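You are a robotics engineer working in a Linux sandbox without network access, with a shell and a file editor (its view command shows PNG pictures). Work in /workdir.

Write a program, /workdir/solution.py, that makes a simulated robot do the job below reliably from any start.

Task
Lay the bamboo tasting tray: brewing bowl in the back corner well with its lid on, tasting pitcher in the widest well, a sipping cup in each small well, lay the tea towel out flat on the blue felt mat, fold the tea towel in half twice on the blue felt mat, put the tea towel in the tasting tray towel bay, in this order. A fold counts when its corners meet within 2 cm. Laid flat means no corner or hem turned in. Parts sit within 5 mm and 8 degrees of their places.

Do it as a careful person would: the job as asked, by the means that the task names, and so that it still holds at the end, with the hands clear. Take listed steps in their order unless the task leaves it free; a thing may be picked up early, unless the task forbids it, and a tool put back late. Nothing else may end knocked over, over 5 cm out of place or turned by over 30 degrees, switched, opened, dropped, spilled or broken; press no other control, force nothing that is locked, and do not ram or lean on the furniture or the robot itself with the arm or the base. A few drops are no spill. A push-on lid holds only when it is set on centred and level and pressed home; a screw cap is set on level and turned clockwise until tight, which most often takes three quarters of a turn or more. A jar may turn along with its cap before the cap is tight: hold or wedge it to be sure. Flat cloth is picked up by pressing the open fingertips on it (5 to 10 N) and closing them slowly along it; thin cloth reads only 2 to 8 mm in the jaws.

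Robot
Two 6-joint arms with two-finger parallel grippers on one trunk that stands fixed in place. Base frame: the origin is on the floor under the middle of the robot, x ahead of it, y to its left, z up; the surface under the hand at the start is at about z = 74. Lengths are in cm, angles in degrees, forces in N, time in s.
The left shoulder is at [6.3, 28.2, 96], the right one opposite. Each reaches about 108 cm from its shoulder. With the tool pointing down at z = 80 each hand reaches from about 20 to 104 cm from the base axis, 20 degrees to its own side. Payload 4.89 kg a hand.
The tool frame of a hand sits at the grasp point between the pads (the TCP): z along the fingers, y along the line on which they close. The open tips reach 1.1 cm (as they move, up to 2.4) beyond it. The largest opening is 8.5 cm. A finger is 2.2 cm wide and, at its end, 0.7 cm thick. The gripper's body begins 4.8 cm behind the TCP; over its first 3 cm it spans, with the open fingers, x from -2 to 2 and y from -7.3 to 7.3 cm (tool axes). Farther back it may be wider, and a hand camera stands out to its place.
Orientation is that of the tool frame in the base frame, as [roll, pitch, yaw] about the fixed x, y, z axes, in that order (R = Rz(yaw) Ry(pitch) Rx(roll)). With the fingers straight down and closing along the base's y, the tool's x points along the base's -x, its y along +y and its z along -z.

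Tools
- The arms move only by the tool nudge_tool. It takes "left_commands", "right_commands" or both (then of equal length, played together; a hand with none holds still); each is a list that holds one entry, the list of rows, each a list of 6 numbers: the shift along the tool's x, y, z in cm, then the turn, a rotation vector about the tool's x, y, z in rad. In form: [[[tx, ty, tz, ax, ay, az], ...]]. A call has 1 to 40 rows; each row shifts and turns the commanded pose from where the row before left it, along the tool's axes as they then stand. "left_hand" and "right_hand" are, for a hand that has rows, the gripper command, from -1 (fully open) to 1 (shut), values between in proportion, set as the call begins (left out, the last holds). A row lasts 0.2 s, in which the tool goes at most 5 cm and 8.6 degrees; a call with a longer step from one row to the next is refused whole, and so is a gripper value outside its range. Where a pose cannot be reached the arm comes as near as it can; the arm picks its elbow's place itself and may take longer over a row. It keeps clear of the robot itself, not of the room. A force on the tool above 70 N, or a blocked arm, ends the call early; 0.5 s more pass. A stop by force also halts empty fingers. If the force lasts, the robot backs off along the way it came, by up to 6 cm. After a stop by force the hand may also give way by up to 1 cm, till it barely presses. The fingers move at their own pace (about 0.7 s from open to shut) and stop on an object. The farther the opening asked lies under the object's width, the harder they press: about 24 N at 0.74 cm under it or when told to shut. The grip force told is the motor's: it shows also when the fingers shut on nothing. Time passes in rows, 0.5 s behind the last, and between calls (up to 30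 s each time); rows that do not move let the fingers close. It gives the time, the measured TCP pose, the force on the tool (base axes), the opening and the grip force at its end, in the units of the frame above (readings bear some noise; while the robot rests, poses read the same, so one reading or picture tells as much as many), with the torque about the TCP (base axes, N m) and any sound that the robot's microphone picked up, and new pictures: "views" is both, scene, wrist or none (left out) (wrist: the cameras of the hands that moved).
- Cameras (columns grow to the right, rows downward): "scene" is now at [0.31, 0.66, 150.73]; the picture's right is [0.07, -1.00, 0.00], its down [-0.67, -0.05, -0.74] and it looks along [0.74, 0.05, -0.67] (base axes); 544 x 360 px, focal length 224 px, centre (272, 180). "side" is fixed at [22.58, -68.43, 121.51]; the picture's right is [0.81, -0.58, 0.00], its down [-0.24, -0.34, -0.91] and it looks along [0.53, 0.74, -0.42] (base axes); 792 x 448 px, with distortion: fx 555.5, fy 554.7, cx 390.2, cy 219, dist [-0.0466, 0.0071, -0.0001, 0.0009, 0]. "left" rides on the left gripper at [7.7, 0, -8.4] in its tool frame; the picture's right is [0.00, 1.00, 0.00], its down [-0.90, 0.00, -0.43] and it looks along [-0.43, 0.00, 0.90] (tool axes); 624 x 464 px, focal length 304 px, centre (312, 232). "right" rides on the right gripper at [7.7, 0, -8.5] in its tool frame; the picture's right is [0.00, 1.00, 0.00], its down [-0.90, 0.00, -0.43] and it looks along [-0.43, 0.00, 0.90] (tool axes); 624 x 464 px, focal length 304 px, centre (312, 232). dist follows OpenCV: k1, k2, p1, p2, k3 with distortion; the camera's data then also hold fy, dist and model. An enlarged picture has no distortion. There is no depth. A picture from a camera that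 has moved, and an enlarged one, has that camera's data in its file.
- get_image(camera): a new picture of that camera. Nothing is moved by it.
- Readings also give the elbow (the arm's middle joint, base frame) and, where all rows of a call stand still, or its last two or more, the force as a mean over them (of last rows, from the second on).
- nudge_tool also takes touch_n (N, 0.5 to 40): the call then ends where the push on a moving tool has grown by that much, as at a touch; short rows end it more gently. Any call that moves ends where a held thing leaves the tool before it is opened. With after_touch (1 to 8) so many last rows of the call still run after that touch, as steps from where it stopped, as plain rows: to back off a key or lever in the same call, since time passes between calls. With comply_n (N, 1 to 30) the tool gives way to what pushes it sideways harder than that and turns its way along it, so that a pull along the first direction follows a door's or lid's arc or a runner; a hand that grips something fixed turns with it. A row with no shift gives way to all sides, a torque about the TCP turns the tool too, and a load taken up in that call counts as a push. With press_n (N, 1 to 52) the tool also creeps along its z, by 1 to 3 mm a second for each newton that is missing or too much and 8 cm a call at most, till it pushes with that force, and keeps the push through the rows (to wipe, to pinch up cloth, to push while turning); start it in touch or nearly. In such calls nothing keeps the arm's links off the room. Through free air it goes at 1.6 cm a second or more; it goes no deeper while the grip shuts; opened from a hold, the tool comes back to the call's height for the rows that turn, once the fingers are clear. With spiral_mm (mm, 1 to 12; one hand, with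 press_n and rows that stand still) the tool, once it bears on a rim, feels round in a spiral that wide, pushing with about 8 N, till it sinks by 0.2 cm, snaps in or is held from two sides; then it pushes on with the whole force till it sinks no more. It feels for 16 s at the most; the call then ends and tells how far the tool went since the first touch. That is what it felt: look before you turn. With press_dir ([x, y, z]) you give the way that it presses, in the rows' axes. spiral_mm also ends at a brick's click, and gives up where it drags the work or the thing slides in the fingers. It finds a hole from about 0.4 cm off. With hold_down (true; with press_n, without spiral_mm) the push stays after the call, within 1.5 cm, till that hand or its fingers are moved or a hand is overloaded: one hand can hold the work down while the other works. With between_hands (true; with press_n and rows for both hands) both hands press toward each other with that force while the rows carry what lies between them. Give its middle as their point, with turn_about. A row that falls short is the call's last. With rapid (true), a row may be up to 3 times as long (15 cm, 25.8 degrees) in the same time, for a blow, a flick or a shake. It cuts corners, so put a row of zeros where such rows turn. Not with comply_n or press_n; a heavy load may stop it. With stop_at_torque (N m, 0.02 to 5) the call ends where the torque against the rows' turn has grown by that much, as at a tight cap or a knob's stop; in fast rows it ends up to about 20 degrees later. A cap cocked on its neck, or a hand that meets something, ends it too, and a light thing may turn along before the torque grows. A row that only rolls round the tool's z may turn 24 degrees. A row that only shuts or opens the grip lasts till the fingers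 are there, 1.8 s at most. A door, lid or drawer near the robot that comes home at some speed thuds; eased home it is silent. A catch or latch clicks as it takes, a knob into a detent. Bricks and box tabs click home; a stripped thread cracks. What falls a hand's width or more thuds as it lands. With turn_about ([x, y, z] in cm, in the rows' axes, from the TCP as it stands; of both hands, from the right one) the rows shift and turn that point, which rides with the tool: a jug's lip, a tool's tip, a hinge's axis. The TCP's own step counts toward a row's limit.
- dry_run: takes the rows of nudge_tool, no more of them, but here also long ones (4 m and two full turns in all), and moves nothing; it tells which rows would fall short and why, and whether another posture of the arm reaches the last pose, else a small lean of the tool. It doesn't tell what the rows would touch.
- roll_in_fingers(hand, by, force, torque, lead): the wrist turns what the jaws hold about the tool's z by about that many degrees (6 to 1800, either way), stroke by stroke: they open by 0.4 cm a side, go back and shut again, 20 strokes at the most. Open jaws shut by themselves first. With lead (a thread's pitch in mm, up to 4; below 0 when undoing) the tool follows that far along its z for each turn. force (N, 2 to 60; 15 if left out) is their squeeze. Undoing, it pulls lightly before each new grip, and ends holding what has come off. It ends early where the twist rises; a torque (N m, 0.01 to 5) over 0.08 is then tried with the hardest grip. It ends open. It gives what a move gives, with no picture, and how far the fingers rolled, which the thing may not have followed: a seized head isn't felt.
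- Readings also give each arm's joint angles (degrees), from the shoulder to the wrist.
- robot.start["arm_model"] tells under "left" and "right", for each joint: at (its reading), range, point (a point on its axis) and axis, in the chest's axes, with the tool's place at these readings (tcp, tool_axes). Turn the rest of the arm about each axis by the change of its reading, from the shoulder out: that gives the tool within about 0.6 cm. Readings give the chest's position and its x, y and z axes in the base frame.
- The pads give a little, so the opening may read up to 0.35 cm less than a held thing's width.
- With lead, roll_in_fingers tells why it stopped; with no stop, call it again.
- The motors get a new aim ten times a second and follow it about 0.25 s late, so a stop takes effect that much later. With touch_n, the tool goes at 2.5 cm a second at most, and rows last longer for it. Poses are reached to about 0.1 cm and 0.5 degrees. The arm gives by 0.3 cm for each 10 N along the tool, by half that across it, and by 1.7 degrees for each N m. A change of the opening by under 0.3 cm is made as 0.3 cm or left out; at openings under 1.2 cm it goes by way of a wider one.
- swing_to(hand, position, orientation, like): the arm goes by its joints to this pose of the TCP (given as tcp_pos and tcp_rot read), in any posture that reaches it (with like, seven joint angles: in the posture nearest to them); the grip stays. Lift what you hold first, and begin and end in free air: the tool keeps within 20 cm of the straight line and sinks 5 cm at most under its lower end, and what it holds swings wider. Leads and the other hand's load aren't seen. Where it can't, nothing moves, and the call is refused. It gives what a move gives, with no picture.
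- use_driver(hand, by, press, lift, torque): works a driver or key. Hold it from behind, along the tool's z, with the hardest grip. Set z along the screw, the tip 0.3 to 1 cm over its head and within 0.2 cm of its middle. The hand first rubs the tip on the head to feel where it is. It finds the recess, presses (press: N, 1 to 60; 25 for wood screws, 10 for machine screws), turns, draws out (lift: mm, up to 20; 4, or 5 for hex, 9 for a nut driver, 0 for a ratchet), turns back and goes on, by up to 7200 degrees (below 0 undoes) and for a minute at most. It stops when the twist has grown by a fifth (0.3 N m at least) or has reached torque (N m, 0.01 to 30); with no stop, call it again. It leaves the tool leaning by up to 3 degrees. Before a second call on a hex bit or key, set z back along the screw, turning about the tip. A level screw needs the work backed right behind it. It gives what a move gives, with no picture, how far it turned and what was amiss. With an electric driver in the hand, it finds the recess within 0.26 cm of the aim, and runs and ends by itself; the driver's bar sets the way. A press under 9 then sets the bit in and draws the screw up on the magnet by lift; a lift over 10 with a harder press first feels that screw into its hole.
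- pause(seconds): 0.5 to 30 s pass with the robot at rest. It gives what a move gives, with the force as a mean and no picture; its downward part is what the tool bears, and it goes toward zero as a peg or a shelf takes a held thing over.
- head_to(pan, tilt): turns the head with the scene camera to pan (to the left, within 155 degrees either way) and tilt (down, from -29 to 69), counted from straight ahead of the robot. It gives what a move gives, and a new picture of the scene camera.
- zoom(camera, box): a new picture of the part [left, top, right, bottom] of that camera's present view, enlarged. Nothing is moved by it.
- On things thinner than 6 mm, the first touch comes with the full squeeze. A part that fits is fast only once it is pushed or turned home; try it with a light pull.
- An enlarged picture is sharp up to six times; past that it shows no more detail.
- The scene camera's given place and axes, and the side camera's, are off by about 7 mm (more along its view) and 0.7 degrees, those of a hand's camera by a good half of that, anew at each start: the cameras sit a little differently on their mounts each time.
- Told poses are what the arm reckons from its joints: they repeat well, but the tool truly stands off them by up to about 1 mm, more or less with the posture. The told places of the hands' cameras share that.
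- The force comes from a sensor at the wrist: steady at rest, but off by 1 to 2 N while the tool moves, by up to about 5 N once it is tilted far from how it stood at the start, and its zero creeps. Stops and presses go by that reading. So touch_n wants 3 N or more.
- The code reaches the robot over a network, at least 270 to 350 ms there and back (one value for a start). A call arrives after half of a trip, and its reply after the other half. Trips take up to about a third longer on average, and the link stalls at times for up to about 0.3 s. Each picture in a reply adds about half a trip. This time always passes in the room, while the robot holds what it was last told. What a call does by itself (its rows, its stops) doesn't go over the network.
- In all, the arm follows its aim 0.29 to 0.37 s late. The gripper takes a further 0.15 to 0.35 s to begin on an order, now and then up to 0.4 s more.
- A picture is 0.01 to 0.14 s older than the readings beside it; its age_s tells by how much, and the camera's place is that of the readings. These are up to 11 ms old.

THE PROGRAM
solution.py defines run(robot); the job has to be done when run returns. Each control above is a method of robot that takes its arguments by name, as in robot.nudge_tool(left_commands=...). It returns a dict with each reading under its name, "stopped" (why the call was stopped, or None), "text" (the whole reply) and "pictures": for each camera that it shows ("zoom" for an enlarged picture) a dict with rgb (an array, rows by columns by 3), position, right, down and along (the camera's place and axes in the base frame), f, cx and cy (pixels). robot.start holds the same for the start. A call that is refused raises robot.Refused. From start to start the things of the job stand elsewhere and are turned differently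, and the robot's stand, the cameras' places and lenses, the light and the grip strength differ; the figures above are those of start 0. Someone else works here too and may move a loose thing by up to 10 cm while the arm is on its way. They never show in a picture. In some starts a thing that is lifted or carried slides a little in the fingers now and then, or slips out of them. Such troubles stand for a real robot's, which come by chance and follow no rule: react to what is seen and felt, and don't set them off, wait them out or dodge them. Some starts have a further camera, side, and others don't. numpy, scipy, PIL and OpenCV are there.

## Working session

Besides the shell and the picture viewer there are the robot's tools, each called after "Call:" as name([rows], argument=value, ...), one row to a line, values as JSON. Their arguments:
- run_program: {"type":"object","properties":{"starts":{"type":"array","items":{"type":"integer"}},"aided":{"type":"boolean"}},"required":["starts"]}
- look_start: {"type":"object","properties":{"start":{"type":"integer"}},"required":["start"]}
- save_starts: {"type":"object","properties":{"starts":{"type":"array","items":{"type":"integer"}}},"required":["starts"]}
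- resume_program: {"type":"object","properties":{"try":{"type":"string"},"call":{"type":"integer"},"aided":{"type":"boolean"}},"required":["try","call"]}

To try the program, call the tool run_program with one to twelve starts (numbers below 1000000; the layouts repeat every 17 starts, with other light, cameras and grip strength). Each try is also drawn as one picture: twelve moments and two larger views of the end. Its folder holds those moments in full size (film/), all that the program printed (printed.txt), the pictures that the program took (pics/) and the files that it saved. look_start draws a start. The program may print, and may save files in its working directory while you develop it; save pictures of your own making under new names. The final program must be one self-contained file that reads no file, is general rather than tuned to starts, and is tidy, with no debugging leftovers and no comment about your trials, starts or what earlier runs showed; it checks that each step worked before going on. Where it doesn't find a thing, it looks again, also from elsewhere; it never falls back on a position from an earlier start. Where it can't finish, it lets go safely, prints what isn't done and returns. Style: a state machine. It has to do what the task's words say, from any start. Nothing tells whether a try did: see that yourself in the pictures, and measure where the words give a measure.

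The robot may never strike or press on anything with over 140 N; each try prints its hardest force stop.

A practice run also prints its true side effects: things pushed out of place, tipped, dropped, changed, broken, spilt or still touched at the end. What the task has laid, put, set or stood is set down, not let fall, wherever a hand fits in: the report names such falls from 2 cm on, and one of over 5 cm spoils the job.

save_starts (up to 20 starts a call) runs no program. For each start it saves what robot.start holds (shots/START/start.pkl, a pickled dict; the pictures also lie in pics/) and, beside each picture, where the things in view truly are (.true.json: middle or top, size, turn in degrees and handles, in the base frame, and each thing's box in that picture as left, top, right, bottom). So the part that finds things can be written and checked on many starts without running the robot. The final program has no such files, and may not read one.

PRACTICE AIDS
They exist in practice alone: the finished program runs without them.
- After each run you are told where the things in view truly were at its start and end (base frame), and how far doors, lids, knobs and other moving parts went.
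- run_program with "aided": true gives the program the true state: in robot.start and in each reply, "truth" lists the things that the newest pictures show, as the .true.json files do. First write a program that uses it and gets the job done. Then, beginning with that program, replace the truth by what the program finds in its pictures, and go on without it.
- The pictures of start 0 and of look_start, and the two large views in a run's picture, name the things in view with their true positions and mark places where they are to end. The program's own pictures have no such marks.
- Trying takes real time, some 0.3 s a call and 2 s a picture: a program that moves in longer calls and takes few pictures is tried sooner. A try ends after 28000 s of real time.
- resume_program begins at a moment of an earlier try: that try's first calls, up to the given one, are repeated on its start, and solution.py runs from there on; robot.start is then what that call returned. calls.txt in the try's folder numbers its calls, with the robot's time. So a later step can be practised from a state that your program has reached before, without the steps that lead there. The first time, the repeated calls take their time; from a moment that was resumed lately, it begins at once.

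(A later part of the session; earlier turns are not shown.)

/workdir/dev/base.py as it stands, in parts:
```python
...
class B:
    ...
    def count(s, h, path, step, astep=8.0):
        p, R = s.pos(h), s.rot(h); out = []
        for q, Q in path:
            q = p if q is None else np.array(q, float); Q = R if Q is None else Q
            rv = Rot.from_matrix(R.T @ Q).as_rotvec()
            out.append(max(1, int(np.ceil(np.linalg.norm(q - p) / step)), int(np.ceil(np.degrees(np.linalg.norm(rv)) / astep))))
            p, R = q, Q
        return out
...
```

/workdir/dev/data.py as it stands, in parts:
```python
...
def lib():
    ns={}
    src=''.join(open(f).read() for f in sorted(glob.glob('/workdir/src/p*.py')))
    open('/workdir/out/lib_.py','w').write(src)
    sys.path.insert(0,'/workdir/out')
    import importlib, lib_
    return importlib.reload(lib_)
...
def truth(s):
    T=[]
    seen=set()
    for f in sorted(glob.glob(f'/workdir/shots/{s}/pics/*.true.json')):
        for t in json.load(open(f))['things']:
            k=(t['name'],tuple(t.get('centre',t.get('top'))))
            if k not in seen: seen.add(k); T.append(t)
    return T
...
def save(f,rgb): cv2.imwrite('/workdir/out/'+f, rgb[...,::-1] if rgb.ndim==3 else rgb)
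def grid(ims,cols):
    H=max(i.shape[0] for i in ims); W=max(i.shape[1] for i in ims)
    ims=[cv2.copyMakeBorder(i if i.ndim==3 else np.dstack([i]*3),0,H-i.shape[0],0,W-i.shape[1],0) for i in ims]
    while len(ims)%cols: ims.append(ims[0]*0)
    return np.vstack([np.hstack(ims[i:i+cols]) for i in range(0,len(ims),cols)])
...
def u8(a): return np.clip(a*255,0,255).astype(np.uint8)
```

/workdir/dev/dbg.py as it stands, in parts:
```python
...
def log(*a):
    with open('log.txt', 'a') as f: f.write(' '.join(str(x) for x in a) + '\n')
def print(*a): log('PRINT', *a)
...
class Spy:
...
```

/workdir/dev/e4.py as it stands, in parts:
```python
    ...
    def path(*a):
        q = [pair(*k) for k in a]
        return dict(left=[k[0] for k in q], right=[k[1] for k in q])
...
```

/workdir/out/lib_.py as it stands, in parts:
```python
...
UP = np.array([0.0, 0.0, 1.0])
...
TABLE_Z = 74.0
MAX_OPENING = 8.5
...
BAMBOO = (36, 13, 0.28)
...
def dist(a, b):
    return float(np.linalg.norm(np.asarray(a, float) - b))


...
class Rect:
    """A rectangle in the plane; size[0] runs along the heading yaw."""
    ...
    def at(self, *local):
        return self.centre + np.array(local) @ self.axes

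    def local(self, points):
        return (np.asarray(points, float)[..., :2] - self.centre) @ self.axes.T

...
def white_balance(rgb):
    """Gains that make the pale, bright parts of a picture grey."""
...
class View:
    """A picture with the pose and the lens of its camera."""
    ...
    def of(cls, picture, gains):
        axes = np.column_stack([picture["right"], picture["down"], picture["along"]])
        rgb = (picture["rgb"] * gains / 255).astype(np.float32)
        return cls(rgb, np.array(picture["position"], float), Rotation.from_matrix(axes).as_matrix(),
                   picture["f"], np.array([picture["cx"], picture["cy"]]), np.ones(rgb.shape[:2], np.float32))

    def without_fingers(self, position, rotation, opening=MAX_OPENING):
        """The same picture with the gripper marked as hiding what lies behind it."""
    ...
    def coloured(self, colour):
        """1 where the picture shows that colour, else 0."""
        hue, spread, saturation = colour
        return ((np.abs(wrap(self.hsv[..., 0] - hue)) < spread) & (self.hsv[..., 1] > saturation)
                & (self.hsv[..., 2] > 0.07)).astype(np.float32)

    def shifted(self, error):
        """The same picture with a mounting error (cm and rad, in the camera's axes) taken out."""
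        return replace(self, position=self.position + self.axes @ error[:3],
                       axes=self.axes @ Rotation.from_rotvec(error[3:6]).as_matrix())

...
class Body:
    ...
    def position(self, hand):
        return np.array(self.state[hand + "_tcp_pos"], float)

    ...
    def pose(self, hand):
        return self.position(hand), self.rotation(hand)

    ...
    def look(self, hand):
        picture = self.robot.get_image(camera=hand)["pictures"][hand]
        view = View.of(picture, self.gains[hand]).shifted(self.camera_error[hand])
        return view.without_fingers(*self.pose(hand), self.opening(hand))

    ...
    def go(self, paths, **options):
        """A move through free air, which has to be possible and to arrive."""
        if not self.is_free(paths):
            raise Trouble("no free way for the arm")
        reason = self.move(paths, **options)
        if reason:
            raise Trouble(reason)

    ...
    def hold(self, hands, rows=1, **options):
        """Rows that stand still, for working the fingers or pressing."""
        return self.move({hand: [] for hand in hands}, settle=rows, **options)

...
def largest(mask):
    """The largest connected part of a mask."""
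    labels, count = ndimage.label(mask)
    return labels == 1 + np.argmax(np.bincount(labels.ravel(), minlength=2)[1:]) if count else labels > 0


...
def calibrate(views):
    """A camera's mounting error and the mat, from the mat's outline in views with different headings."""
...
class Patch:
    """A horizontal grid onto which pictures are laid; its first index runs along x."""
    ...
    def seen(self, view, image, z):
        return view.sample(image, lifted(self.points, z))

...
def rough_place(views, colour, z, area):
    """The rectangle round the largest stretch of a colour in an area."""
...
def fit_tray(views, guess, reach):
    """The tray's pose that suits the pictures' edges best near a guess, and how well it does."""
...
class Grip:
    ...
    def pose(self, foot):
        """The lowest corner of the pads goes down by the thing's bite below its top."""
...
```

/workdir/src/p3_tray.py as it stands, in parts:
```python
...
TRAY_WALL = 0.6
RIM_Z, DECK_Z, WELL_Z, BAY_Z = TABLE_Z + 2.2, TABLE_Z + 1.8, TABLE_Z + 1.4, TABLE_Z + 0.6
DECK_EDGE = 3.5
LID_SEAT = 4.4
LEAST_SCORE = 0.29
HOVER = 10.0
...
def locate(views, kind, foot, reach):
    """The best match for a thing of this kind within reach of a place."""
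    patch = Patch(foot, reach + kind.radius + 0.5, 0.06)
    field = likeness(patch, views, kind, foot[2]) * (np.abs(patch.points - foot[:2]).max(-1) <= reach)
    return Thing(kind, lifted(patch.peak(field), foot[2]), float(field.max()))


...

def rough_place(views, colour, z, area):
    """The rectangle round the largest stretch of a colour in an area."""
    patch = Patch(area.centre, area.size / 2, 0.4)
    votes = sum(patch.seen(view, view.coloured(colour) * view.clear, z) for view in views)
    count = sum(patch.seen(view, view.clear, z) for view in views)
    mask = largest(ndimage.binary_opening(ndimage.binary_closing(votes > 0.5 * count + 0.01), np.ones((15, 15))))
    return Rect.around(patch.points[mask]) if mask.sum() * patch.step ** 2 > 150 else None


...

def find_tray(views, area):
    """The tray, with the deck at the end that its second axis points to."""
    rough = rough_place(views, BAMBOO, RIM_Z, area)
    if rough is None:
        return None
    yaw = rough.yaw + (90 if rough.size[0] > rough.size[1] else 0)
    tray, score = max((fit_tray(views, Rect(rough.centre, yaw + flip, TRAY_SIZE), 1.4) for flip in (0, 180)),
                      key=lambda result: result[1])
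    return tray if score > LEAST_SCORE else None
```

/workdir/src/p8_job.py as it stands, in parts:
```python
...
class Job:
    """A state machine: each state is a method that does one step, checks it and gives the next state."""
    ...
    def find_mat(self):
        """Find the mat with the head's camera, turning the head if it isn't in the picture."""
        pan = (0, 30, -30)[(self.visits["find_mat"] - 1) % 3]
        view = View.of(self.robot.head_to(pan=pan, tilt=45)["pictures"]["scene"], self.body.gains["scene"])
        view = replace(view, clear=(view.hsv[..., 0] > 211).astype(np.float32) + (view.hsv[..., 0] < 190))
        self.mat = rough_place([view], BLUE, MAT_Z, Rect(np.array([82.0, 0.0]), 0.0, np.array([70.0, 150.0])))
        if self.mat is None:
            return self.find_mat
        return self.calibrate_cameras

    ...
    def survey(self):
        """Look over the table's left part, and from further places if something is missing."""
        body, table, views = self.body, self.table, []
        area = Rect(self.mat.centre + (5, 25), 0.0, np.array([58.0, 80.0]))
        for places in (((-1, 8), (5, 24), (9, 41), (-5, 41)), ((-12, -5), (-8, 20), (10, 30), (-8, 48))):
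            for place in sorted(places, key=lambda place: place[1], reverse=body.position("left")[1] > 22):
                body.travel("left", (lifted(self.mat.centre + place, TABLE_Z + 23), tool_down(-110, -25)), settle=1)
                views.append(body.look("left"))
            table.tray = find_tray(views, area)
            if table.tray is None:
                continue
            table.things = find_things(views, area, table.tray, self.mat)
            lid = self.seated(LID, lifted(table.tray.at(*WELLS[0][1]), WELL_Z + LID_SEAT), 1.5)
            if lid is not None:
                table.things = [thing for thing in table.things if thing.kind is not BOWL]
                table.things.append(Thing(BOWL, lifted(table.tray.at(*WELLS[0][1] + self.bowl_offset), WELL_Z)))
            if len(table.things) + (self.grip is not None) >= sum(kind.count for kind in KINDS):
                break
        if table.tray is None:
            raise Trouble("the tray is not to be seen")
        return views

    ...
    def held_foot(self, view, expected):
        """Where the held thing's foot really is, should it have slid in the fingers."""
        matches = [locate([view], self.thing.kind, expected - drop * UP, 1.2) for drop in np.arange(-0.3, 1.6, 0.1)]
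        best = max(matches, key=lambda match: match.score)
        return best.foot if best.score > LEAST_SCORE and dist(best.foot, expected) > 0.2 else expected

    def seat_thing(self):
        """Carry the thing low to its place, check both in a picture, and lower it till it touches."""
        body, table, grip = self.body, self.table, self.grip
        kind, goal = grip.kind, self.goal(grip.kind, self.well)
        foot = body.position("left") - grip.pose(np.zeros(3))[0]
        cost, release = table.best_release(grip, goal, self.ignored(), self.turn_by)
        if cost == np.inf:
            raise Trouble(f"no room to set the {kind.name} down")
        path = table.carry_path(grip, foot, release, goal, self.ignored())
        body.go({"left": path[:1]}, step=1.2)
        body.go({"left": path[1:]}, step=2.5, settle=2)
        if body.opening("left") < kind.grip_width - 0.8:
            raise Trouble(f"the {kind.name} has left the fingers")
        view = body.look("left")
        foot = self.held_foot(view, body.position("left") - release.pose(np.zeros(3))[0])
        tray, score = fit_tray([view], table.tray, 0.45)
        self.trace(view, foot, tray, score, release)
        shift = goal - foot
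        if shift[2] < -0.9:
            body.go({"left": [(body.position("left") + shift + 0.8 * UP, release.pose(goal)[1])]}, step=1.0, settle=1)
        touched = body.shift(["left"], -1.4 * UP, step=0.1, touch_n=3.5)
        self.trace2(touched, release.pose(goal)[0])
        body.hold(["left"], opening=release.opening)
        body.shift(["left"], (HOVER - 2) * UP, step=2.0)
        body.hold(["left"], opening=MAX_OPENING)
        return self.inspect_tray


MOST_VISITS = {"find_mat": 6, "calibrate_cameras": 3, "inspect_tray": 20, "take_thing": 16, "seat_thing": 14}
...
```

```bash
cd /workdir; cat dev/dbg.py dev/e8.py dev/data.py tools/exp.sh tools/show.sh; cat dev/base.py
```

```text
# ---- development helpers
import pickle, time, builtins, re
_T0 = time.time()
def log(*a):
    with open('log.txt', 'a') as f: f.write(' '.join(str(x) for x in a) + '\n')
def print(*a): log('PRINT', *a)
np.set_printoptions(precision=2, suppress=True, linewidth=200)
class Spy:
    def __init__(s, robot):
        s._r = robot; s.start = robot.start; s.Refused = robot.Refused; s.n = 0; s.truth = {}; s.tw = None; s._note(robot.start)
    def _note(s, r):
        for t in r.get('truth') or []:
            s.truth[t['name']] = t
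            if t['name'] == 'tea towel':
                if s.tw is None or t['own_corners'] != s.tw['own_corners']: log('      tw', t['own_corners'], t['top_z'], t['lies_open'])
                s.tw = t
    def __getattr__(s, name):
        f = getattr(s._r, name)
        def g(**k):
            r = f(**k); s.n += 1
            if name == 'nudge_tool':
                hs = [h for h in ('left', 'right') if h + '_commands' in k]
                o = {a: b for a, b in k.items() if a in ('press_n', 'touch_n', 'spiral_mm')}
                log(f"  [{s.n} t={r['time_s']} {time.time()-_T0:.0f}s n={len(k[hs[0]+'_commands'][0])} {o or ''}]", *[f"{h[0]} {r[h+'_tcp_pos']} F{r[h+'_ft_force']} w={r[h+'_grip_width']} g={r[h+'_finger_force']}" for h in hs], (r['stopped'] or '')[:90])
                for l in r['text'].split('\n'):
                    if l.split(':')[0] not in r and not l.startswith('stopped'): log('      >', l[:200])
            elif name == 'dry_run': log(f"  [{s.n} dry]", r['text'][:200])
            elif name != 'get_image': log(f"  [{s.n} {name}]")
            else: log(f"  [{s.n} pic {k['camera']}]")
            s._note(r)
            return r
        return g
def which(robot):
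    return int(np.argmin(np.linalg.norm(np.array([[70.15, 30.19, 101.57], [63.51, 34.08, 103.96], [52.51, 30.75, 98.34], [56.02, 32.42, 102.75], [63.52, 26.09, 102.34], [67.89, 40.35, 104.45], [52.42, 29.17, 98.96], [69.75, 31.92, 101.77], [66.79, 31.86, 104.71], [67.82, 31.49, 98.75], [56.86, 23.07, 106.98], [53.35, 32.15, 99.97], [59.67, 20.04, 105.21], [66.89, 32.83, 103.63], [65.36, 34.39, 104.49], [56.09, 25.23, 99.61], [64.35, 37.31, 106.19]]) - robot.start['left_tcp_pos'], axis=1)))
def _trace(self, view, foot, tray, score, release):
    b=self.body; exp=b.position('left')-release.pose(np.zeros(3))[0]
    ms=[locate([view], self.thing.kind, exp - d * UP, 1.2) for d in np.arange(-0.3, 1.6, 0.1)]; m=max(ms,key=lambda m:m.score)
    log('HELD',self.thing.kind.name,self.grip.yaw,self.grip.lean,'->',release.yaw,'turn',self.turn_by,'inhand',m.foot-exp,round(m.score,2),'tray',tray.at(*self.well)-self.table.tray.at(*self.well),round(score,2))
def _trace2(self, touched, p): log('SEAT',touched,self.body.position('left')-p)
Job.trace=_trace; Job.trace2=_trace2; Job.after_tray=lambda self: None
_sv=Job.survey
def survey(self):
    t=time.process_time(); v=_sv(self); log('SURVEY',round(time.process_time()-t,1),self.table.tray.centre,round(self.table.tray.yaw,1),[(q.kind.name[-4:],q.foot,self.table.tray.local(q.foot) if q.foot[2]>75 else '',round(q.score,2)) for q in self.table.things]); return v
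Job.survey=survey
def run(robot):
    j=Job(Spy(robot)); j.run(); log('CAL',j.body.camera_error,j.mat)
import pickle, json, glob, sys, cv2, numpy as np
sys.path.insert(0,'/workdir')
def lib():
    ns={}
    src=''.join(open(f).read() for f in sorted(glob.glob('/workdir/src/p*.py')))
    open('/workdir/out/lib_.py','w').write(src)
    sys.path.insert(0,'/workdir/out')
    import importlib, lib_
    return importlib.reload(lib_)
def views(s, run='010'):
    d=pickle.load(open(f'/workdir/runs/{run}_start{s}/views.pkl','rb'))
    for k in d: d[k]['rgb']=cv2.imdecode(d[k]['rgb'],1)
    return d
def truth(s):
    T=[]
    seen=set()
    for f in sorted(glob.glob(f'/workdir/shots/{s}/pics/*.true.json')):
        for t in json.load(open(f))['things']:
            k=(t['name'],tuple(t.get('centre',t.get('top'))))
            if k not in seen: seen.add(k); T.append(t)
    return T
def start(s): return pickle.load(open(f'/workdir/shots/{s}/start.pkl','rb'))
def save(f,rgb): cv2.imwrite('/workdir/out/'+f, rgb[...,::-1] if rgb.ndim==3 else rgb)
def grid(ims,cols):
    H=max(i.shape[0] for i in ims); W=max(i.shape[1] for i in ims)
    ims=[cv2.copyMakeBorder(i if i.ndim==3 else np.dstack([i]*3),0,H-i.shape[0],0,W-i.shape[1],0) for i in ims]
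    while len(ims)%cols: ims.append(ims[0]*0)
    return np.vstack([np.hstack(ims[i:i+cols]) for i in range(0,len(ims),cols)])
S=[0,1,3,10,11,12]
def mk(L,s,d,k,err=np.zeros(6)):
    hand='right' if k[0]=='r' else 'left'
    g=L.white_balance(start(s)['pictures'][hand]['rgb'])
    return L.View.of(d[k],g).shifted(err).without_fingers(*d[k]['tool'])
def errs(): return pickle.load(open('/workdir/out/E.pkl','rb'))
def u8(a): return np.clip(a*255,0,255).astype(np.uint8)
#!/bin/bash
# exp.sh file... : all src, plus helpers and the experiment
cd /workdir; cat src/p*.py dev/dbg.py "$@" > solution.py; python3 -m py_compile solution.py && date
#!/bin/bash
# show.sh N cols width : montage of v_*.png of the last N runs
cd /workdir; ds=$(ls -d runs/* | tail -$1)
python3 tools/mont.py out/m.png $2 $3 $(for d in $ds; do ls $d/v_*.png; done)
import time, pickle
import numpy as np, cv2
from scipy.spatial.transform import Rotation as Rot

LOG = []
def print(*a):
    with open('log.txt', 'a') as f: f.write(' '.join(str(x) for x in a) + '\n')
def rpy2R(r): return Rot.from_euler('xyz', r, degrees=True).as_matrix()
def Rz(a): return Rot.from_euler('z', a, degrees=True).as_matrix()
def Ry(a): return Rot.from_euler('y', a, degrees=True).as_matrix()
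def Rx(a): return Rot.from_euler('x', a, degrees=True).as_matrix()
DOWN = np.diag([-1., 1., -1.])
def down(yaw=0., tilt=0., az=0.):
    """tool down, turned by yaw; then the fingers lean by tilt towards azimuth az"""
    return Rz(az) @ Ry(-tilt) @ Rz(-az) @ Rz(yaw) @ DOWN

class B:
    def __init__(s, robot):
        s.r = robot; s.last = robot.start; s.n = 0; s.t0 = time.time()
    def pos(s, h): return np.array(s.last[h + '_tcp_pos'], float)
    def rot(s, h): return rpy2R(s.last[h + '_tcp_rot'])
    def width(s, h): return s.last[h + '_grip_width']
    def rows(s, h, path, step, n=None, astep=8.0):
        p, R = s.pos(h), s.rot(h); out = []
        for k, (q, Q) in enumerate(path):
            q = p if q is None else np.array(q, float); Q = R if Q is None else Q
            rv = Rot.from_matrix(R.T @ Q).as_rotvec()
            m = max(1, int(np.ceil(np.linalg.norm(q - p) / step)), int(np.ceil(np.degrees(np.linalg.norm(rv)) / astep)))
            if n: m = n[k]
            d = (q - p) / m
            for i in range(m):
                out.append([float(v) for v in (*(R.T @ d), *(rv / m))]); R = R @ Rot.from_rotvec(rv / m).as_matrix()
            p = q
        return out
    def count(s, h, path, step, astep=8.0):
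        p, R = s.pos(h), s.rot(h); out = []
        for q, Q in path:
            q = p if q is None else np.array(q, float); Q = R if Q is None else Q
            rv = Rot.from_matrix(R.T @ Q).as_rotvec()
            out.append(max(1, int(np.ceil(np.linalg.norm(q - p) / step)), int(np.ceil(np.degrees(np.linalg.norm(rv)) / astep))))
            p, R = q, Q
        return out
    def go(s, step=4.5, grip=None, tail=0, astep=8.0, **kw):
        paths = {h: kw.pop(h) for h in ('left', 'right') if h in kw}
        paths = {h: (v if isinstance(v, list) else [v]) for h, v in paths.items()}
        n = np.max([s.count(h, v, step, astep) for h, v in paths.items()], axis=0).tolist()
        rows = {h: s.rows(h, v, step, n) + [[0.] * 6] * tail for h, v in paths.items()}
        N = len(next(iter(rows.values())))
        for i in range(0, N, 40):
            a = dict(kw)
            if i + 40 < N: a.pop('views', None)
            for h in rows:
                a[h + '_commands'] = [rows[h][i:i + 40]]
                if grip is not None and i == 0:
                    g = grip[h] if isinstance(grip, dict) else grip
                    if g is not None: a[h + '_hand'] = float(np.clip(1 - 2 * g / 8.5, -1, 1))
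            s.last = s.r.nudge_tool(**a)
            s.log(list(rows))
            if s.last['stopped']: break
        return s.last
    def log(s, hs):
        L = s.last; s.n += 1
        print(f"[{s.n} t={L['time_s']} real={time.time()-s.t0:.0f}]", *[f"{h[0]} {L[h+'_tcp_pos']} F{L[h+'_ft_force']} w={L[h+'_grip_width']} g={L[h+'_finger_force']}" for h in hs], (L['stopped'] or '')[:70])
        for l in L['text'].split('\n'):
            if l.split(':')[0] not in L and not l.startswith('stopped'): print('    >', l[:300])
        s.truth(L)
    def truth(s, L):
        for t in L.get('truth') or []:
            if t['name'] == 'tea towel':
                if t['own_corners'] != getattr(s, 'tw', {}).get('own_corners'): print('    tw', t['own_corners'], t['top_z'], t['lies_open'])
                s.tw = t
    def pic(s, cam, name=None):
        r = s.r.get_image(camera=cam); s.truth(r)
        p = r['pictures'][cam]
        if name:
            pickle.dump((p, {k: v for k, v in r.items() if k != 'pictures'}), open(name + '.pkl', 'wb'))
        return p
    def zoom(s, cam, box, name=None):
        r = s.r.zoom(camera=cam, box=[int(v) for v in box]); s.truth(r)
        p = r['pictures']['zoom']
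        if name:
            pickle.dump((p, {k: v for k, v in r.items() if k != 'pictures'}), open(name + '.pkl', 'wb'))
        return p
def project(p, X):
    d = np.asarray(X, float) - p['position']
    z = d @ p['along']
    return np.stack([p['cx'] + p['f'] * (d @ p['right']) / z, p['cy'] + p['f'] * (d @ p['down']) / z], -1)
def ext(w):
    return 2.4 - 5.7 * (1 - np.sqrt(1 - ((w / 2 - .55) / 5.7) ** 2))
def look_R(eye, target, up=(0, 0, 1)):
    """tool pose whose camera is at eye and looks at target; camera side of the tool towards 'up'"""
    a = np.array(target, float) - eye; a /= np.linalg.norm(a)
    d = -np.array(up, float); d -= a * (d @ a); d /= np.linalg.norm(d)
    C = np.stack([np.cross(d, a), d, a], 1)
    T = np.array([[0, 1, 0], [-.903, 0, -.43], [-.43, 0, .903]]).T
    R = Rot.from_matrix(C @ T.T).as_matrix()
    return np.array(eye) - R @ [7.7, 0, -8.4], R
def pinch(b, h, xy, R, z=74.4, w=3.0, press=7, views=None):
    e = ext(w); ax = R[:, 2]
    tip = np.array([xy[0], xy[1], z])
    b.go(**{h: [(tip - ax * e + [0, 0, 6], R), (tip - ax * e + [0, 0, 1.0], R)]}, grip=w)
    pd = [float(v) for v in R.T @ [0, 0, -1]]
    b.go(**{h: (None, None)}, tail=5, press_n=press, press_dir=pd)
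    print(b.last['text'][:200])
    b.go(**{h: (None, None)}, tail=5, press_n=press, press_dir=pd, grip=0)
    if views: b.pic(h)

def which(robot, n=17):
    T = [[70.15, 30.19, 101.57], [63.51, 34.08, 103.96], [52.51, 30.75, 98.34], [56.02, 32.42, 102.75], [63.52, 26.09, 102.34], [67.89, 40.35, 104.45], [52.42, 29.17, 98.96], [69.75, 31.92, 101.77], [66.79, 31.86, 104.71], [67.82, 31.49, 98.75], [56.86, 23.07, 106.98], [53.35, 32.15, 99.97], [59.67, 20.04, 105.21], [66.89, 32.83, 103.63], [65.36, 34.39, 104.49], [56.09, 25.23, 99.61], [64.35, 37.31, 106.19]]
    return int(np.argmin(np.linalg.norm(np.array(T) - robot.start['left_tcp_pos'], axis=1)))
def topview(p, z=74.5, x0=55, x1=105, y0=-50, y1=20, res=.125):
    xs = x1 - res * np.arange(int((x1 - x0) / res)); ys = y1 - res * np.arange(int((y1 - y0) / res))
    X, Y = np.meshgrid(xs, ys, indexing='ij')
    uv = project(p, np.stack([X, Y, X * 0 + z], -1)).astype(np.float32)
    return cv2.remap(p['rgb'], uv[..., 0], uv[..., 1], cv2.INTER_LINEAR)
def snap(b, name, h='right', y=-8):
    o = 'left' if h == 'right' else 'right'
    b.go(**{h: ([78, y, 110], down()), o: ([66, 28 if o == 'left' else -36, 105], down())}, grip=8.5)
    p = b.pic(h, name)
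    im = topview(p)[..., ::-1].copy()
    for k, c in enumerate(b.tw['own_corners']):
        cv2.circle(im, (int((20 - c[1]) * 8), int((105 - c[0]) * 8)), 3, (0, 255, 255), 1)
    cv2.imwrite('v_%03d_%s.png' % (b.n, name), im)
def shot(b, cam='side'):
    p = b.pic(cam); cv2.imwrite('v_%03d_%s.png' % (b.n, cam), p['rgb'][..., ::-1])
def pinch2(b, tg, w=3.0, press=7):
    """tg: hand -> (xyz of the surface, R)"""
    e = ext(w)
    b.go(**{h: [(np.array(p) - R[:, 2] * e + [0, 0, 7], R), (np.array(p) - R[:, 2] * e + [0, 0, 0.8], R)] for h, (p, R) in tg.items()}, grip=w)
    b.go(**{h: (None, None) for h in tg}, tail=3, press_n=press)
    b.go(**{h: (None, None) for h in tg}, tail=2, press_n=press, grip=1.3)
    b.go(**{h: (None, None) for h in tg}, tail=2, grip=0)
```

```bash
cd /workdir; ls runs/013_start1 runs/013_start1/pics | head -80; grep -n "SURVEY\|PRINT\|HELD\|SEAT\|CAL" runs/013_start1/log.txt | cut -c1-260 | head -40; cat runs/013_start1/pics/$(ls runs/013_start1/pics | grep json | sed -n 20p)
```

```text
runs/013_start1:
calls.txt
film
film.png
log.txt
pics
printed.txt
solution.py

runs/013_start1/pics:
000_left.json
000_left.png
000_right.json
000_right.png
000_scene.json
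000_scene.png
000_side.json
000_side.png
001_scene.json
001_scene.png
004_right.json
004_right.png
007_right.json
007_right.png
010_right.json
010_right.png
012_right.json
012_right.png
015_right.json
015_right.png
019_left.json
019_left.png
021_left.json
021_left.png
024_left.json
024_left.png
027_left.json
027_left.png
029_left.json
029_left.png
032_left.json
032_left.png
034_left.json
034_left.png
037_left.json
037_left.png
039_left.json
039_left.png
042_left.json
042_left.png
044_left.json
044_left.png
051_left.json
051_left.png
060_left.json
060_left.png
062_left.json
062_left.png
065_left.json
065_left.png
068_left.json
068_left.png
071_left.json
071_left.png
073_left.json
073_left.png
080_left.json
080_left.png
089_left.json
089_left.png
091_left.json
091_left.png
093_left.json
093_left.png
096_left.json
096_left.png
099_left.json
099_left.png
101_left.json
101_left.png
33:SURVEY 5.5 [72.15 36.62] 4.1 [('cher', array([94.18, 27.44, 74.  ]), '', 0.61), ('lid', array([96.03, 35.68, 74.  ]), '', 0.61), (' cup', array([104.76,  15.41,  74.  ]), '', 0.6), (' cup', array([88.99, 16.65, 74.  ]), '', 0.57), ('bowl', array([93.78, 48.
43:HELD brewing bowl -90 -30 -> -90.0 turn None inhand [-0.02 -0.01 -0.4 ] 0.35 tray [ 0.06 -0.02] 0.38
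46:SEAT stopped in row 15 (left hand): the force on the tool changed by as much as was asked; the commanded pose now lies on the row's line, as far along as the tool got [ 0.06 -0.02  0.13]
58:SURVEY 6.0 [72.16 36.59] 4.1 [('cher', array([94.19, 27.44, 74.  ]), '', 0.64), ('lid', array([96.03, 35.68, 74.  ]), '', 0.63), (' cup', array([104.75,  15.4 ,  74.  ]), '', 0.6), ('bowl', array([76.1 , 50.48, 75.4 ]), array([ 4.91, 13.58]), 0.56), (' cup'
68:HELD lid -105 -25 -> -90.0 turn None inhand [0.05 0.02 0.  ] 0.43 tray [ 0.03 -0.01] 0.51
71:SEAT stopped in row 15 (left hand): the force on the tool changed by as much as was asked; the commanded pose now lies on the row's line, as far along as the tool got [ 0.01  0.01 -0.26]
83:SURVEY 5.9 [72.16 36.62] 4.1 [('cher', array([94.19, 27.43, 74.  ]), '', 0.59), (' cup', array([104.73,  15.41,  74.  ]), '', 0.57), (' cup', array([88.97, 16.67, 74.  ]), '', 0.54), ('lid', array([76.14, 50.42, 79.8 ]), array([ 4.96, 13.48]), 0.48), ('bowl
93:HELD tasting pitcher -105 -15 -> -96.88360893249512 turn 8.116391067504878 inhand [-0.02  0.01 -0.2 ] 0.47 tray [ 0.01 -0.01] 0.45
96:SEAT stopped in row 15 (left hand): the force on the tool changed by as much as was asked; the commanded pose now lies on the row's line, as far along as the tool got [ 0.    0.04 -0.11]
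108:SURVEY 5.1 [72.15 36.58] 4.1 [('cher', array([76.63, 43.77, 75.4 ]), array([4.97, 6.86]), 0.58), (' cup', array([104.74,  15.41,  74.  ]), '', 0.58), (' cup', array([88.97, 16.66, 74.  ]), '', 0.53), ('lid', array([76.13, 50.39, 79.8 ]), array([ 4.95, 13.4
118:HELD sipping cup -90 -25 -> -105.0 turn None inhand [ 0.03  0.11 -0.2 ] 0.48 tray [0.01 0.03] 0.35
121:SEAT stopped in row 15 (left hand): the force on the tool changed by as much as was asked; the commanded pose now lies on the row's line, as far along as the tool got [-0.03 -0.14  0.  ]
141:PRINT inspect_tray: the tray is not to be seen
158:PRINT inspect_tray: the tray is not to be seen
175:PRINT inspect_tray: the tray is not to be seen
192:PRINT inspect_tray: the tray is not to be seen
209:PRINT inspect_tray: the tray is not to be seen
226:PRINT inspect_tray: the tray is not to be seen
243:PRINT inspect_tray: the tray is not to be seen
260:PRINT inspect_tray: the tray is not to be seen
277:PRINT inspect_tray: the tray is not to be seen
294:PRINT inspect_tray: the tray is not to be seen
311:PRINT inspect_tray: the tray is not to be seen
328:PRINT inspect_tray: the tray is not to be seen
345:PRINT inspect_tray: the tray is not to be seen
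362:PRINT inspect_tray: the tray is not to be seen
379:PRINT inspect_tray: the tray is not to be seen
396:PRINT inspect_tray: the tray is not to be seen
397:PRINT Not done: lay the tea things in the tray; lay the towel out flat; fold the towel twice; put the towel in the bay
398:CAL {'left': array([ 0.24, -0.41,  0.13, -0.  , -0.  , -0.  ]), 'right': array([ 0.23, -0.21, -0.76, -0.  ,  0.  ,  0.  ])} Rect(centre=array([80.98, -5.51]), yaw=np.float64(0.05994190848784629), size=array([36.  , 35.03]))
{"position": [93.75, 51.39, 99.91], "right": [1.0, 0.002, 0.0005], "down": [0.0021, -0.9968, -0.0795], "along": [0.0004, 0.0795, -0.9968], "f": 304.3, "cx": 312.0, "cy": 232.0, "age_s": 0.12}
```

```bash
cd /workdir; cat >> dev/data.py <<'EOF'

def runpic(run, n):
    f=glob.glob(f'/workdir/runs/{run}/pics/{n:03d}_*.json')
    f=[x for x in f if 'true' not in x][0] if isinstance(n,int) else None
    return loadpic(f)
def loadpic(f):
    d=json.load(open(f)); d['rgb']=cv2.imread(f[:-5]+'.png')[...,::-1]; d['name']=f.split('_')[-1][:-5]
    return d
def tool_of(p):
    T=np.array([[0,1,0],[-.9025,0,-.4307],[-.4307,0,.9025]]).T
    C=np.column_stack([p['right'],p['down'],p['along']])
    from scipy.spatial.transform import Rotation
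    R=Rotation.from_matrix(C@T.T).as_matrix()
    return np.array(p['position'])-R@[7.7,0,-8.45],R
def runview(L, run, n, err=np.zeros(6), opening=8.5):
    p=runpic(run,n); g=L.white_balance(loadpic(f"/workdir/runs/{run}/pics/000_{p['name']}.json")['rgb'])
    v=L.View.of(p,g).shifted(err)
    return v.without_fingers(*tool_of(p),opening) if p['name'] in('left','right') else v
def picnums(run,name): return sorted(int(f.split('/')[-1][:3]) for f in glob.glob(f'/workdir/runs/{run}/pics/*_{name}.png'))
EOF
cat > /tmp/t1.py <<'EOF'
import sys; sys.path.insert(0,'/workdir/dev')
from data import *
L=lib(); run='013_start1'
ns=picnums(run,'left'); print(ns[:60])
err,mat=L.calibrate([runview(L,run,n) for n in ns[1:6]]); print(err,mat)
area=L.Rect(mat.centre+(5,25),0.,np.array([58.,80.]))
vs=[runview(L,run,n,err) for n in ns[34:38]]
r=L.rough_place(vs,L.BAMBOO,L.RIM_Z,area); print(r)
print(L.fit_tray(vs,L.Rect(np.array([72.15,36.6]),4.1,L.TRAY_SIZE),0.5))
patch=L.Patch(area.centre,area.size/2,0.4)
votes = sum(patch.seen(v, v.coloured(L.BAMBOO) * v.clear, L.RIM_Z) for v in vs); count = sum(patch.seen(v, v.clear, L.RIM_Z) for v in vs)
m=(votes>0.5*count+.01)
save('m.png',grid([u8(v.rgb) for v in vs]+[cv2.resize(u8(m*1.)[::-1,::-1],None,fx=3,fy=3)],3))
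EOF
python3 /tmp/t1.py
```

```text
[0, 19, 21, 24, 27, 29, 32, 34, 37, 39, 42, 44, 51, 60, 62, 65, 68, 71, 73, 80, 89, 91, 93, 96, 99, 101, 107, 115, 118, 120, 122, 125, 127, 133, 141, 143, 145, 147, 150, 152, 154, 156, 159, 161, 163, 165, 167, 170, 172, 174, 176, 178, 181, 183, 185, 187, 189, 192, 194, 196]
[ 0.2382074  -0.41142214  0.13622141 -0.00134941 -0.00310825 -0.00051889] Rect(centre=array([80.98282779, -5.5151119 ]), yaw=np.float64(0.06277427683900925), size=array([35.99202978, 35.02760241]))
Rect(centre=array([72.50733948, 33.09267044]), yaw=3.5763471126556396, size=array([21.80744362, 30.14118958]))
(Rect(centre=array([72.15, 36.56]), yaw=np.float64(3.9799999999999995), size=array([21.6, 35.6])), np.float64(0.4918273544947076))
```

View /workdir/out/m.png

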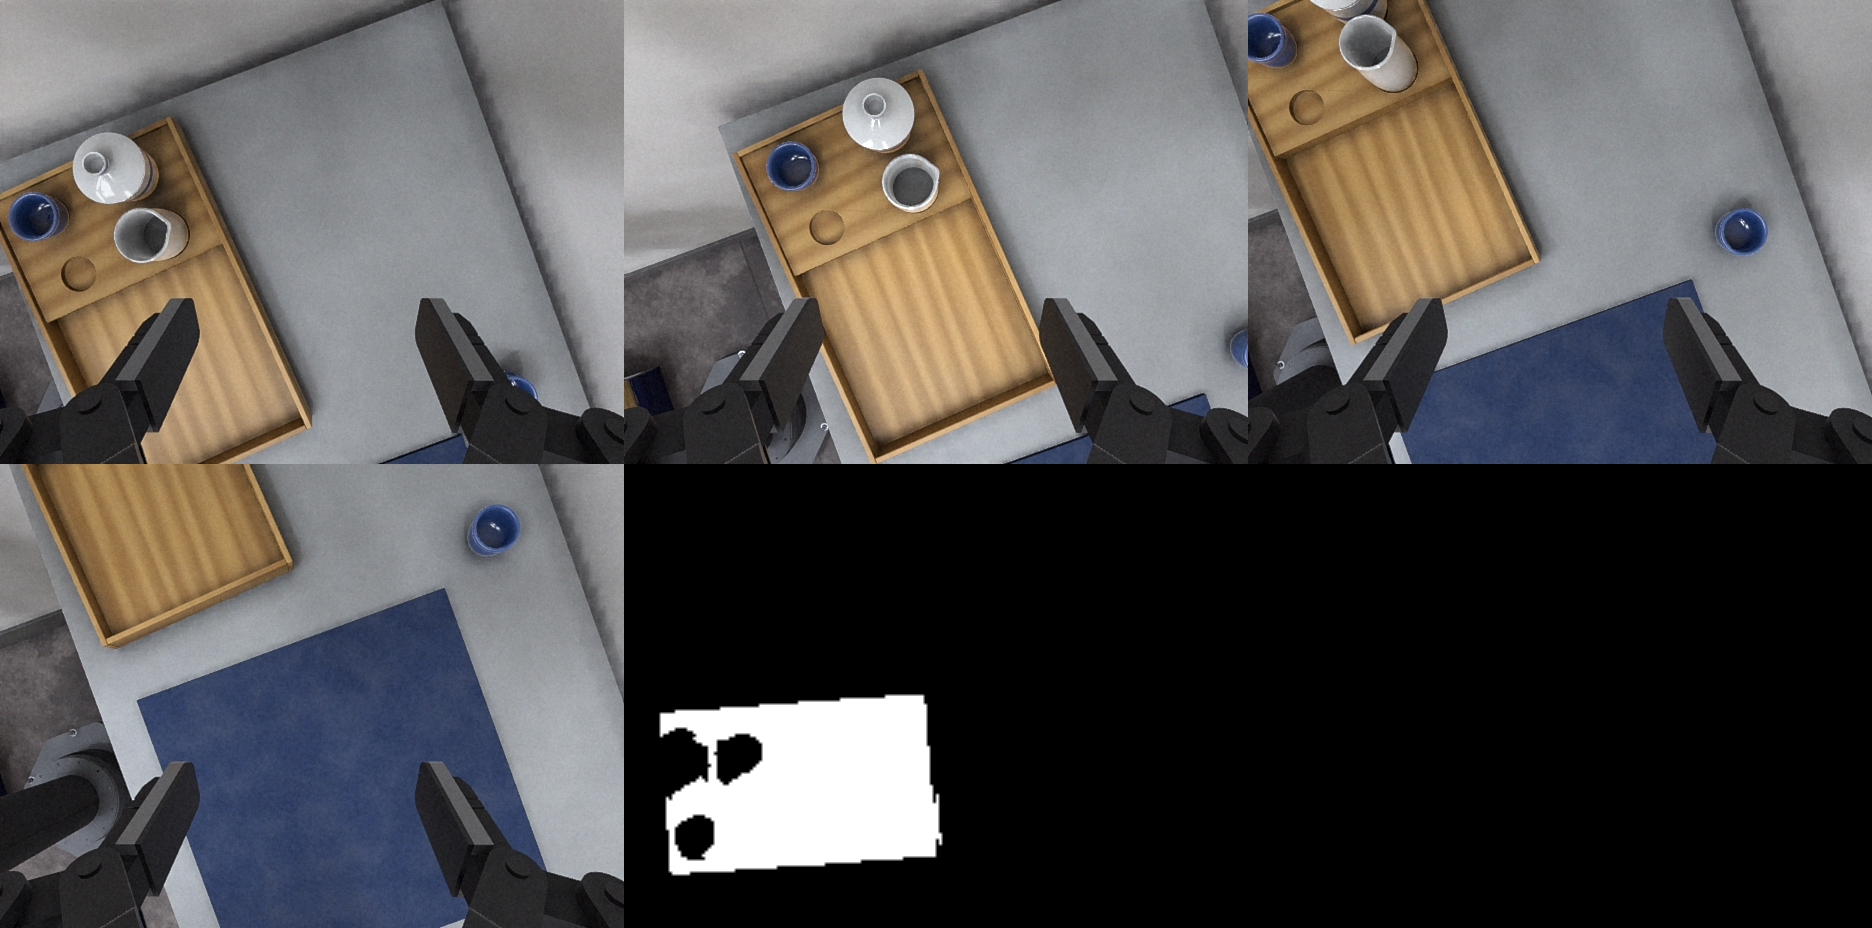

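```bash
cd /workdir; python3 - <<'EOF'
import json
d=json.load(open('shots/1/pics/000_scene.true.json'))
for t in d['things']: print(t)
print({k:v for k,v in d.items() if k!='things'})
EOF
sed -n 34,48p runs/013_start1/log.txt | cut -c1-250; sed -n 59,73p runs/013_start1/log.txt | cut -c1-250
```

```text
{'name': 'bamboo tasting tray', 'centre': [72.2, 36.6, 75.1], 'size': [35.6, 21.6, 2.2], 'yaw': -86.0, 'tilt': 0, 'foot_top_z': [74.0, 76.2], 'box': [160, 171, 249, 209]}
{'name': 'brewing bowl', 'centre': [93.8, 48.5, 76.4], 'size': [6.4, 6.2, 4.8], 'yaw': 17.0, 'tilt': 0, 'foot_top_z': [74.0, 78.8], 'box': [191, 149, 203, 162]}
{'name': 'tasting pitcher', 'centre': [94.2, 27.5, 76.4], 'size': [5.0, 5.0, 4.8], 'yaw': -7.0, 'tilt': 0, 'foot_top_z': [74.0, 78.8], 'box': [232, 152, 242, 164]}
{'name': 'sipping cup', 'centre': [89.0, 16.7, 75.4], 'size': [4.8, 4.8, 2.8], 'yaw': 9.0, 'tilt': 0, 'foot_top_z': [74.0, 76.8], 'box': [251, 163, 261, 171]}
{'name': 'sipping cup', 'centre': [104.8, 15.4, 75.4], 'size': [4.8, 4.8, 2.8], 'yaw': -21.0, 'tilt': 0, 'foot_top_z': [74.0, 76.8], 'box': [258, 145, 267, 153]}
{'name': 'brewing bowl lid', 'centre': [96.0, 35.7, 75.3], 'size': [6.4, 6.4, 2.6], 'yaw': 3.0, 'tilt': 0, 'foot_top_z': [74.0, 76.6], 'box': [217, 154, 229, 162]}
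{'name': 'tea towel', 'centre': [77.4, -31.9, 75.4], 'corners': [[79.9, -23.4, 74.9], [66.9, -22.2, 74.7], [73.8, -42.5, 74.9], [85.7, -37.3, 75.5]], 'top_z': 78.1, 'own_corners': [[80.0, -33.5, 74.1], [85.5, -37.3, 74.1], [72.6, -39.1, 74.1], [66.9, -22.2, 74.7]], 'lies_open': 0.37, 'box': [338, 177, 384, 212]}
{'name': 'blue felt mat', 'top': [81.0, -5.5, 74.4], 'size': [35.0, 36.0], 'yaw': -90.0}
{'name': 'tasting tray towel bay', 'top': [72.7, 29.8, 74.6], 'size': [20.2, 19.8], 'yaw': -86.0}
{'name': 'bamboo size sign', 'centre': [74.0, -56.0, 80.9], 'size': [9.0, 3.0, 5.5], 'yaw': -85.0, 'tilt': 0, 'foot_top_z': [78.1, 83.7], 'box': [406, 185, 436, 199]}
{'name': 'folded green t-shirt', 'centre': [74.3, -55.7, 77.1], 'size': [18.9, 22.9, 2.1], 'yaw': -89.0, 'tilt': 0, 'foot_top_z': [76.1, 78.2], 'box': [391, 180, 447, 219]}
{'name': 'folded green t-shirt', 'centre': [75.4, -56.4, 75.0], 'size': [18.9, 22.9, 2.1], 'yaw': -91.0, 'tilt': 0, 'foot_top_z': [73.8, 76.2], 'box': [390, 185, 444, 221]}
{'time_s': 0.0}
  [32 t=63.8 83s n=7 ] l [93.75, 48.95, 88.87] F[-1.3, 0.7, -0.9] w=8.52 g=0.1 
  [33 pic left]
  [34 t=66.2 86s n=4 ] l [93.81, 48.69, 82.3] F[-1.1, 0.5, -0.7] w=8.23 g=0.0 
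  [35 pic left]
  [36 t=70.2 90s n=12 {'touch_n': 5}] l [93.84, 48.69, 78.92] F[-1.1, 0.1, -1.1] w=8.23 g=0.1 
  [37 t=71.8 92s n=1 ] l [93.84, 48.68, 78.9] F[-1.0, 0.5, -0.6] w=6.29 g=20.5 
  [38 t=73.7 95s n=4 ] l [93.83, 48.76, 82.57] F[-0.5, 0.7, -2.0] w=6.29 g=21.1 
  [39 t=76.7 99s n=10 ] l [76.2, 50.79, 82.61] F[-0.4, 0.8, -1.6] w=6.19 g=20.0 
  [40 pic left]
HELD brewing bowl -90 -30 -> -90.0 turn None inhand [-0.02 -0.01 -0.4 ] 0.35 tray [ 0.06 -0.02] 0.38
  [41 t=80.4 107s n=3 ] l [76.2, 50.81, 81.47] F[-1.1, 0.1, -0.9] w=6.19 g=20.4 
  [42 t=84.4 112s n=15 {'touch_n': 3.5}] l [76.24, 50.78, 80.4] F[-0.5, 0.8, 0.0] w=6.19 g=20.5 stopped in row 15 (left hand): the force on the tool changed by as much as was asked; the 
SEAT stopped in row 15 (left hand): the force on the tool changed by as much as was asked; the commanded pose now lies on the row's line, as far along as the tool got [ 0.06 -0.02  0.13]
  [43 t=86.2 115s n=1 ] l [76.24, 50.78, 80.4] F[-0.5, 0.2, -0.3] w=8.21 g=0.1 
  [44 t=88.2 117s n=5 ] l [76.17, 50.76, 88.34] F[-0.4, 0.3, -1.5] w=8.21 g=0.0 
  [54 t=110.7 148s n=10 ] l [95.81, 35.24, 88.22] F[-0.6, 0.9, -0.7] w=8.52 g=0.0 
  [55 pic left]
  [56 t=113.4 152s n=5 ] l [95.83, 35.14, 80.73] F[-0.6, 0.6, -0.6] w=3.79 g=0.0 
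  [57 pic left]
  [58 t=116.6 156s n=8 {'touch_n': 5}] l [95.94, 35.14, 78.38] F[-0.7, 1.1, -0.5] w=3.79 g=0.2 
  [59 t=118.2 159s n=1 ] l [95.94, 35.14, 78.39] F[-0.7, 0.8, -0.1] w=1.92 g=20.9 
  [60 t=120.7 163s n=7 ] l [95.89, 35.15, 85.59] F[-0.8, 0.7, -1.8] w=1.92 g=20.7 
  [61 t=124.2 168s n=12 ] l [76.14, 49.97, 85.65] F[0.1, 0.3, -0.7] w=1.92 g=20.8 
  [62 pic left]
HELD lid -105 -25 -> -90.0 turn None inhand [0.05 0.02 0.  ] 0.43 tray [ 0.03 -0.01] 0.51
  [63 t=128.0 177s n=2 ] l [76.11, 49.99, 84.99] F[-0.9, 0.7, -0.9] w=1.92 g=21.4 
  [64 t=132.1 182s n=15 {'touch_n': 3.5}] l [76.11, 49.98, 83.92] F[-0.5, 0.7, -0.2] w=1.92 g=20.9 stopped in row 15 (left hand): the force on the tool changed by as much as was asked; the 
SEAT stopped in row 15 (left hand): the force on the tool changed by as much as was asked; the commanded pose now lies on the row's line, as far along as the tool got [ 0.01  0.01 -0.26]
  [65 t=133.7 185s n=1 ] l [76.11, 49.98, 83.92] F[-0.8, 0.7, -0.3] w=3.79 g=0.0 
  [66 t=135.8 187s n=5 ] l [76.06, 49.98, 91.91] F[-0.7, 1.0, -1.3] w=3.79 g=0.0 
```

```bash
cd /workdir; python3 - <<'EOF'
import re
def sub(f,a,b):
    s=open(f).read(); assert s.count(a)==1,(f,a,s.count(a)); open(f,'w').write(s.replace(a,b))
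sub('src/p3_tray.py','TABLE_Z + 1.8, TABLE_Z + 1.4,','TABLE_Z + 1.8, TABLE_Z + 1.3,')
sub('src/p3_tray.py','LID_SEAT = 4.4','LID_SEAT = 4.2')
sub('src/p3_tray.py','''def rough_place(views, colour, z, area):
    """The rectangle round the largest stretch of a colour in an area."""''','''def rough_place(views, colour, z, area, narrowest):
    """The rectangle round the largest stretch of a colour in an area, leaving out narrow parts."""''')
sub('src/p3_tray.py','''    mask = largest(ndimage.binary_opening(ndimage.binary_closing(votes > 0.5 * count + 0.01), np.ones((15, 15))))
''','''    brush = np.ones((round(narrowest / patch.step),) * 2)
    mask = largest(ndimage.binary_opening(ndimage.binary_closing(votes > 0.5 * count + 0.01), brush))
''')
sub('src/p3_tray.py','''def find_tray(views, area):
    """The tray, with the deck at the end that its second axis points to."""
    rough = rough_place(views, BAMBOO, RIM_Z, area)
''','''def find_tray(views, area, last_seen):
    """The tray, with the deck at the end that its second axis points to."""
    if last_seen is not None:
        tray, score = fit_tray(views, last_seen, 0.45)
        if score > 1.3 * LEAST_SCORE:
            return tray
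    rough = rough_place(views, BAMBOO, RIM_Z, area, 1.2)
''')
sub('src/p8_job.py','np.array([70.0, 150.0])))','np.array([70.0, 150.0])), 6.0)')
sub('src/p8_job.py','find_tray(views, area)','find_tray(views, area, table.tray)')
sub('src/p8_job.py','''dist(best.foot, expected) > 0.2 else expected''','''dist(best.foot, expected) > 0.5 else expected''')
sub('src/p8_job.py','''        foot = self.held_foot(view, body.position("left") - release.pose(np.zeros(3))[0])
        tray, score = fit_tray([view], table.tray, 0.45)
        self.trace(view, foot, tray, score, release)
        shift = goal - foot
        if shift[2] < -0.9:
            body.go({"left": [(body.position("left") + shift + 0.8 * UP, release.pose(goal)[1])]}, step=1.0, settle=1)
        touched = body.shift(["left"], -1.4 * UP, step=0.1, touch_n=3.5)
        self.trace2(touched, release.pose(goal)[0])
        body.hold(["left"], opening=release.opening)
        body.shift(["left"], (HOVER - 2) * UP, step=2.0)
        body.hold(["left"], opening=MAX_OPENING)
        return self.inspect_tray
''','''        if fit_tray([view], table.tray, 0.45)[1] < 0.7 * LEAST_SCORE:
            body.go({"left": path[-2::-1]}, step=2.5, settle=2)
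            view, release, goal = body.look("left"), grip, self.thing.foot
        foot = self.held_foot(view, body.position("left") - release.pose(np.zeros(3))[0])
        body.go({"left": [(body.position("left") + goal - foot + 0.8 * UP, release.pose(goal)[1])]}, step=1.0, settle=1)
        body.shift(["left"], -2.4 * UP, step=0.1, touch_n=3.5)
        body.hold(["left"], opening=release.opening)
        body.shift(["left"], (HOVER - 2) * UP, step=2.0)
        body.hold(["left"], opening=MAX_OPENING)
        return self.inspect_tray
''')
sub('dev/dbg.py',"""            s.truth[t['name']] = t
""","""            s.truth[t['name']] = t
            if 'centre' in t and t['name'] != 'tea towel':
                old = s.seen.setdefault(t['name'], [])
                key = [*t['centre'], t.get('tilt', 0) / 10]
                if s.n and old and min(np.linalg.norm(np.array(o) - key) for o in old) > 0.25: log('      MOVED', t['name'], t['centre'], t['yaw'], t.get('tilt'))
                old.append(key)
""")
sub('dev/dbg.py',"s.tw = None; s._note","s.tw = None; s.seen = {}; s._note")
EOF
cat > dev/e8.py <<'EOF'
_hf=Job.held_foot
def held_foot(self, view, exp):
    ms=[locate([view], self.thing.kind, exp - d * UP, 1.2) for d in np.arange(-0.3, 1.6, 0.1)]; m=max(ms,key=lambda m:m.score)
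    tray,score=fit_tray([view],self.table.tray,.45)
    log('HELD',self.thing.kind.name,self.grip.yaw,self.grip.lean,'turn',self.turn_by,'exp',exp,'inhand',m.foot-exp,round(m.score,2),'tray',tray.at(*self.well)-self.table.tray.at(*self.well),round(score,2))
    return _hf(self,view,exp)
Job.held_foot=held_foot
Job.after_tray=lambda self: None
MOST_VISITS['inspect_tray']=10
_sv=Job.survey
def survey(self):
    t=time.process_time(); v=_sv(self); log('SURVEY',round(time.process_time()-t,1),self.table.tray.centre,round(self.table.tray.yaw,1),*[f"| {q.kind.name[-4:]} {self.table.tray.local(q.foot) if q.foot[2]>75 else q.foot} {q.score:.2f}" for q in self.table.things]); return v
Job.survey=survey
def run(robot):
    j=Job(Spy(robot)); j.run(); log('CAL',{h:list(e.round(5)) for h,e in j.body.camera_error.items()},j.mat)
EOF
tools/exp.sh dev/e8.py
```

```text
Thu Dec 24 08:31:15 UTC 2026
```

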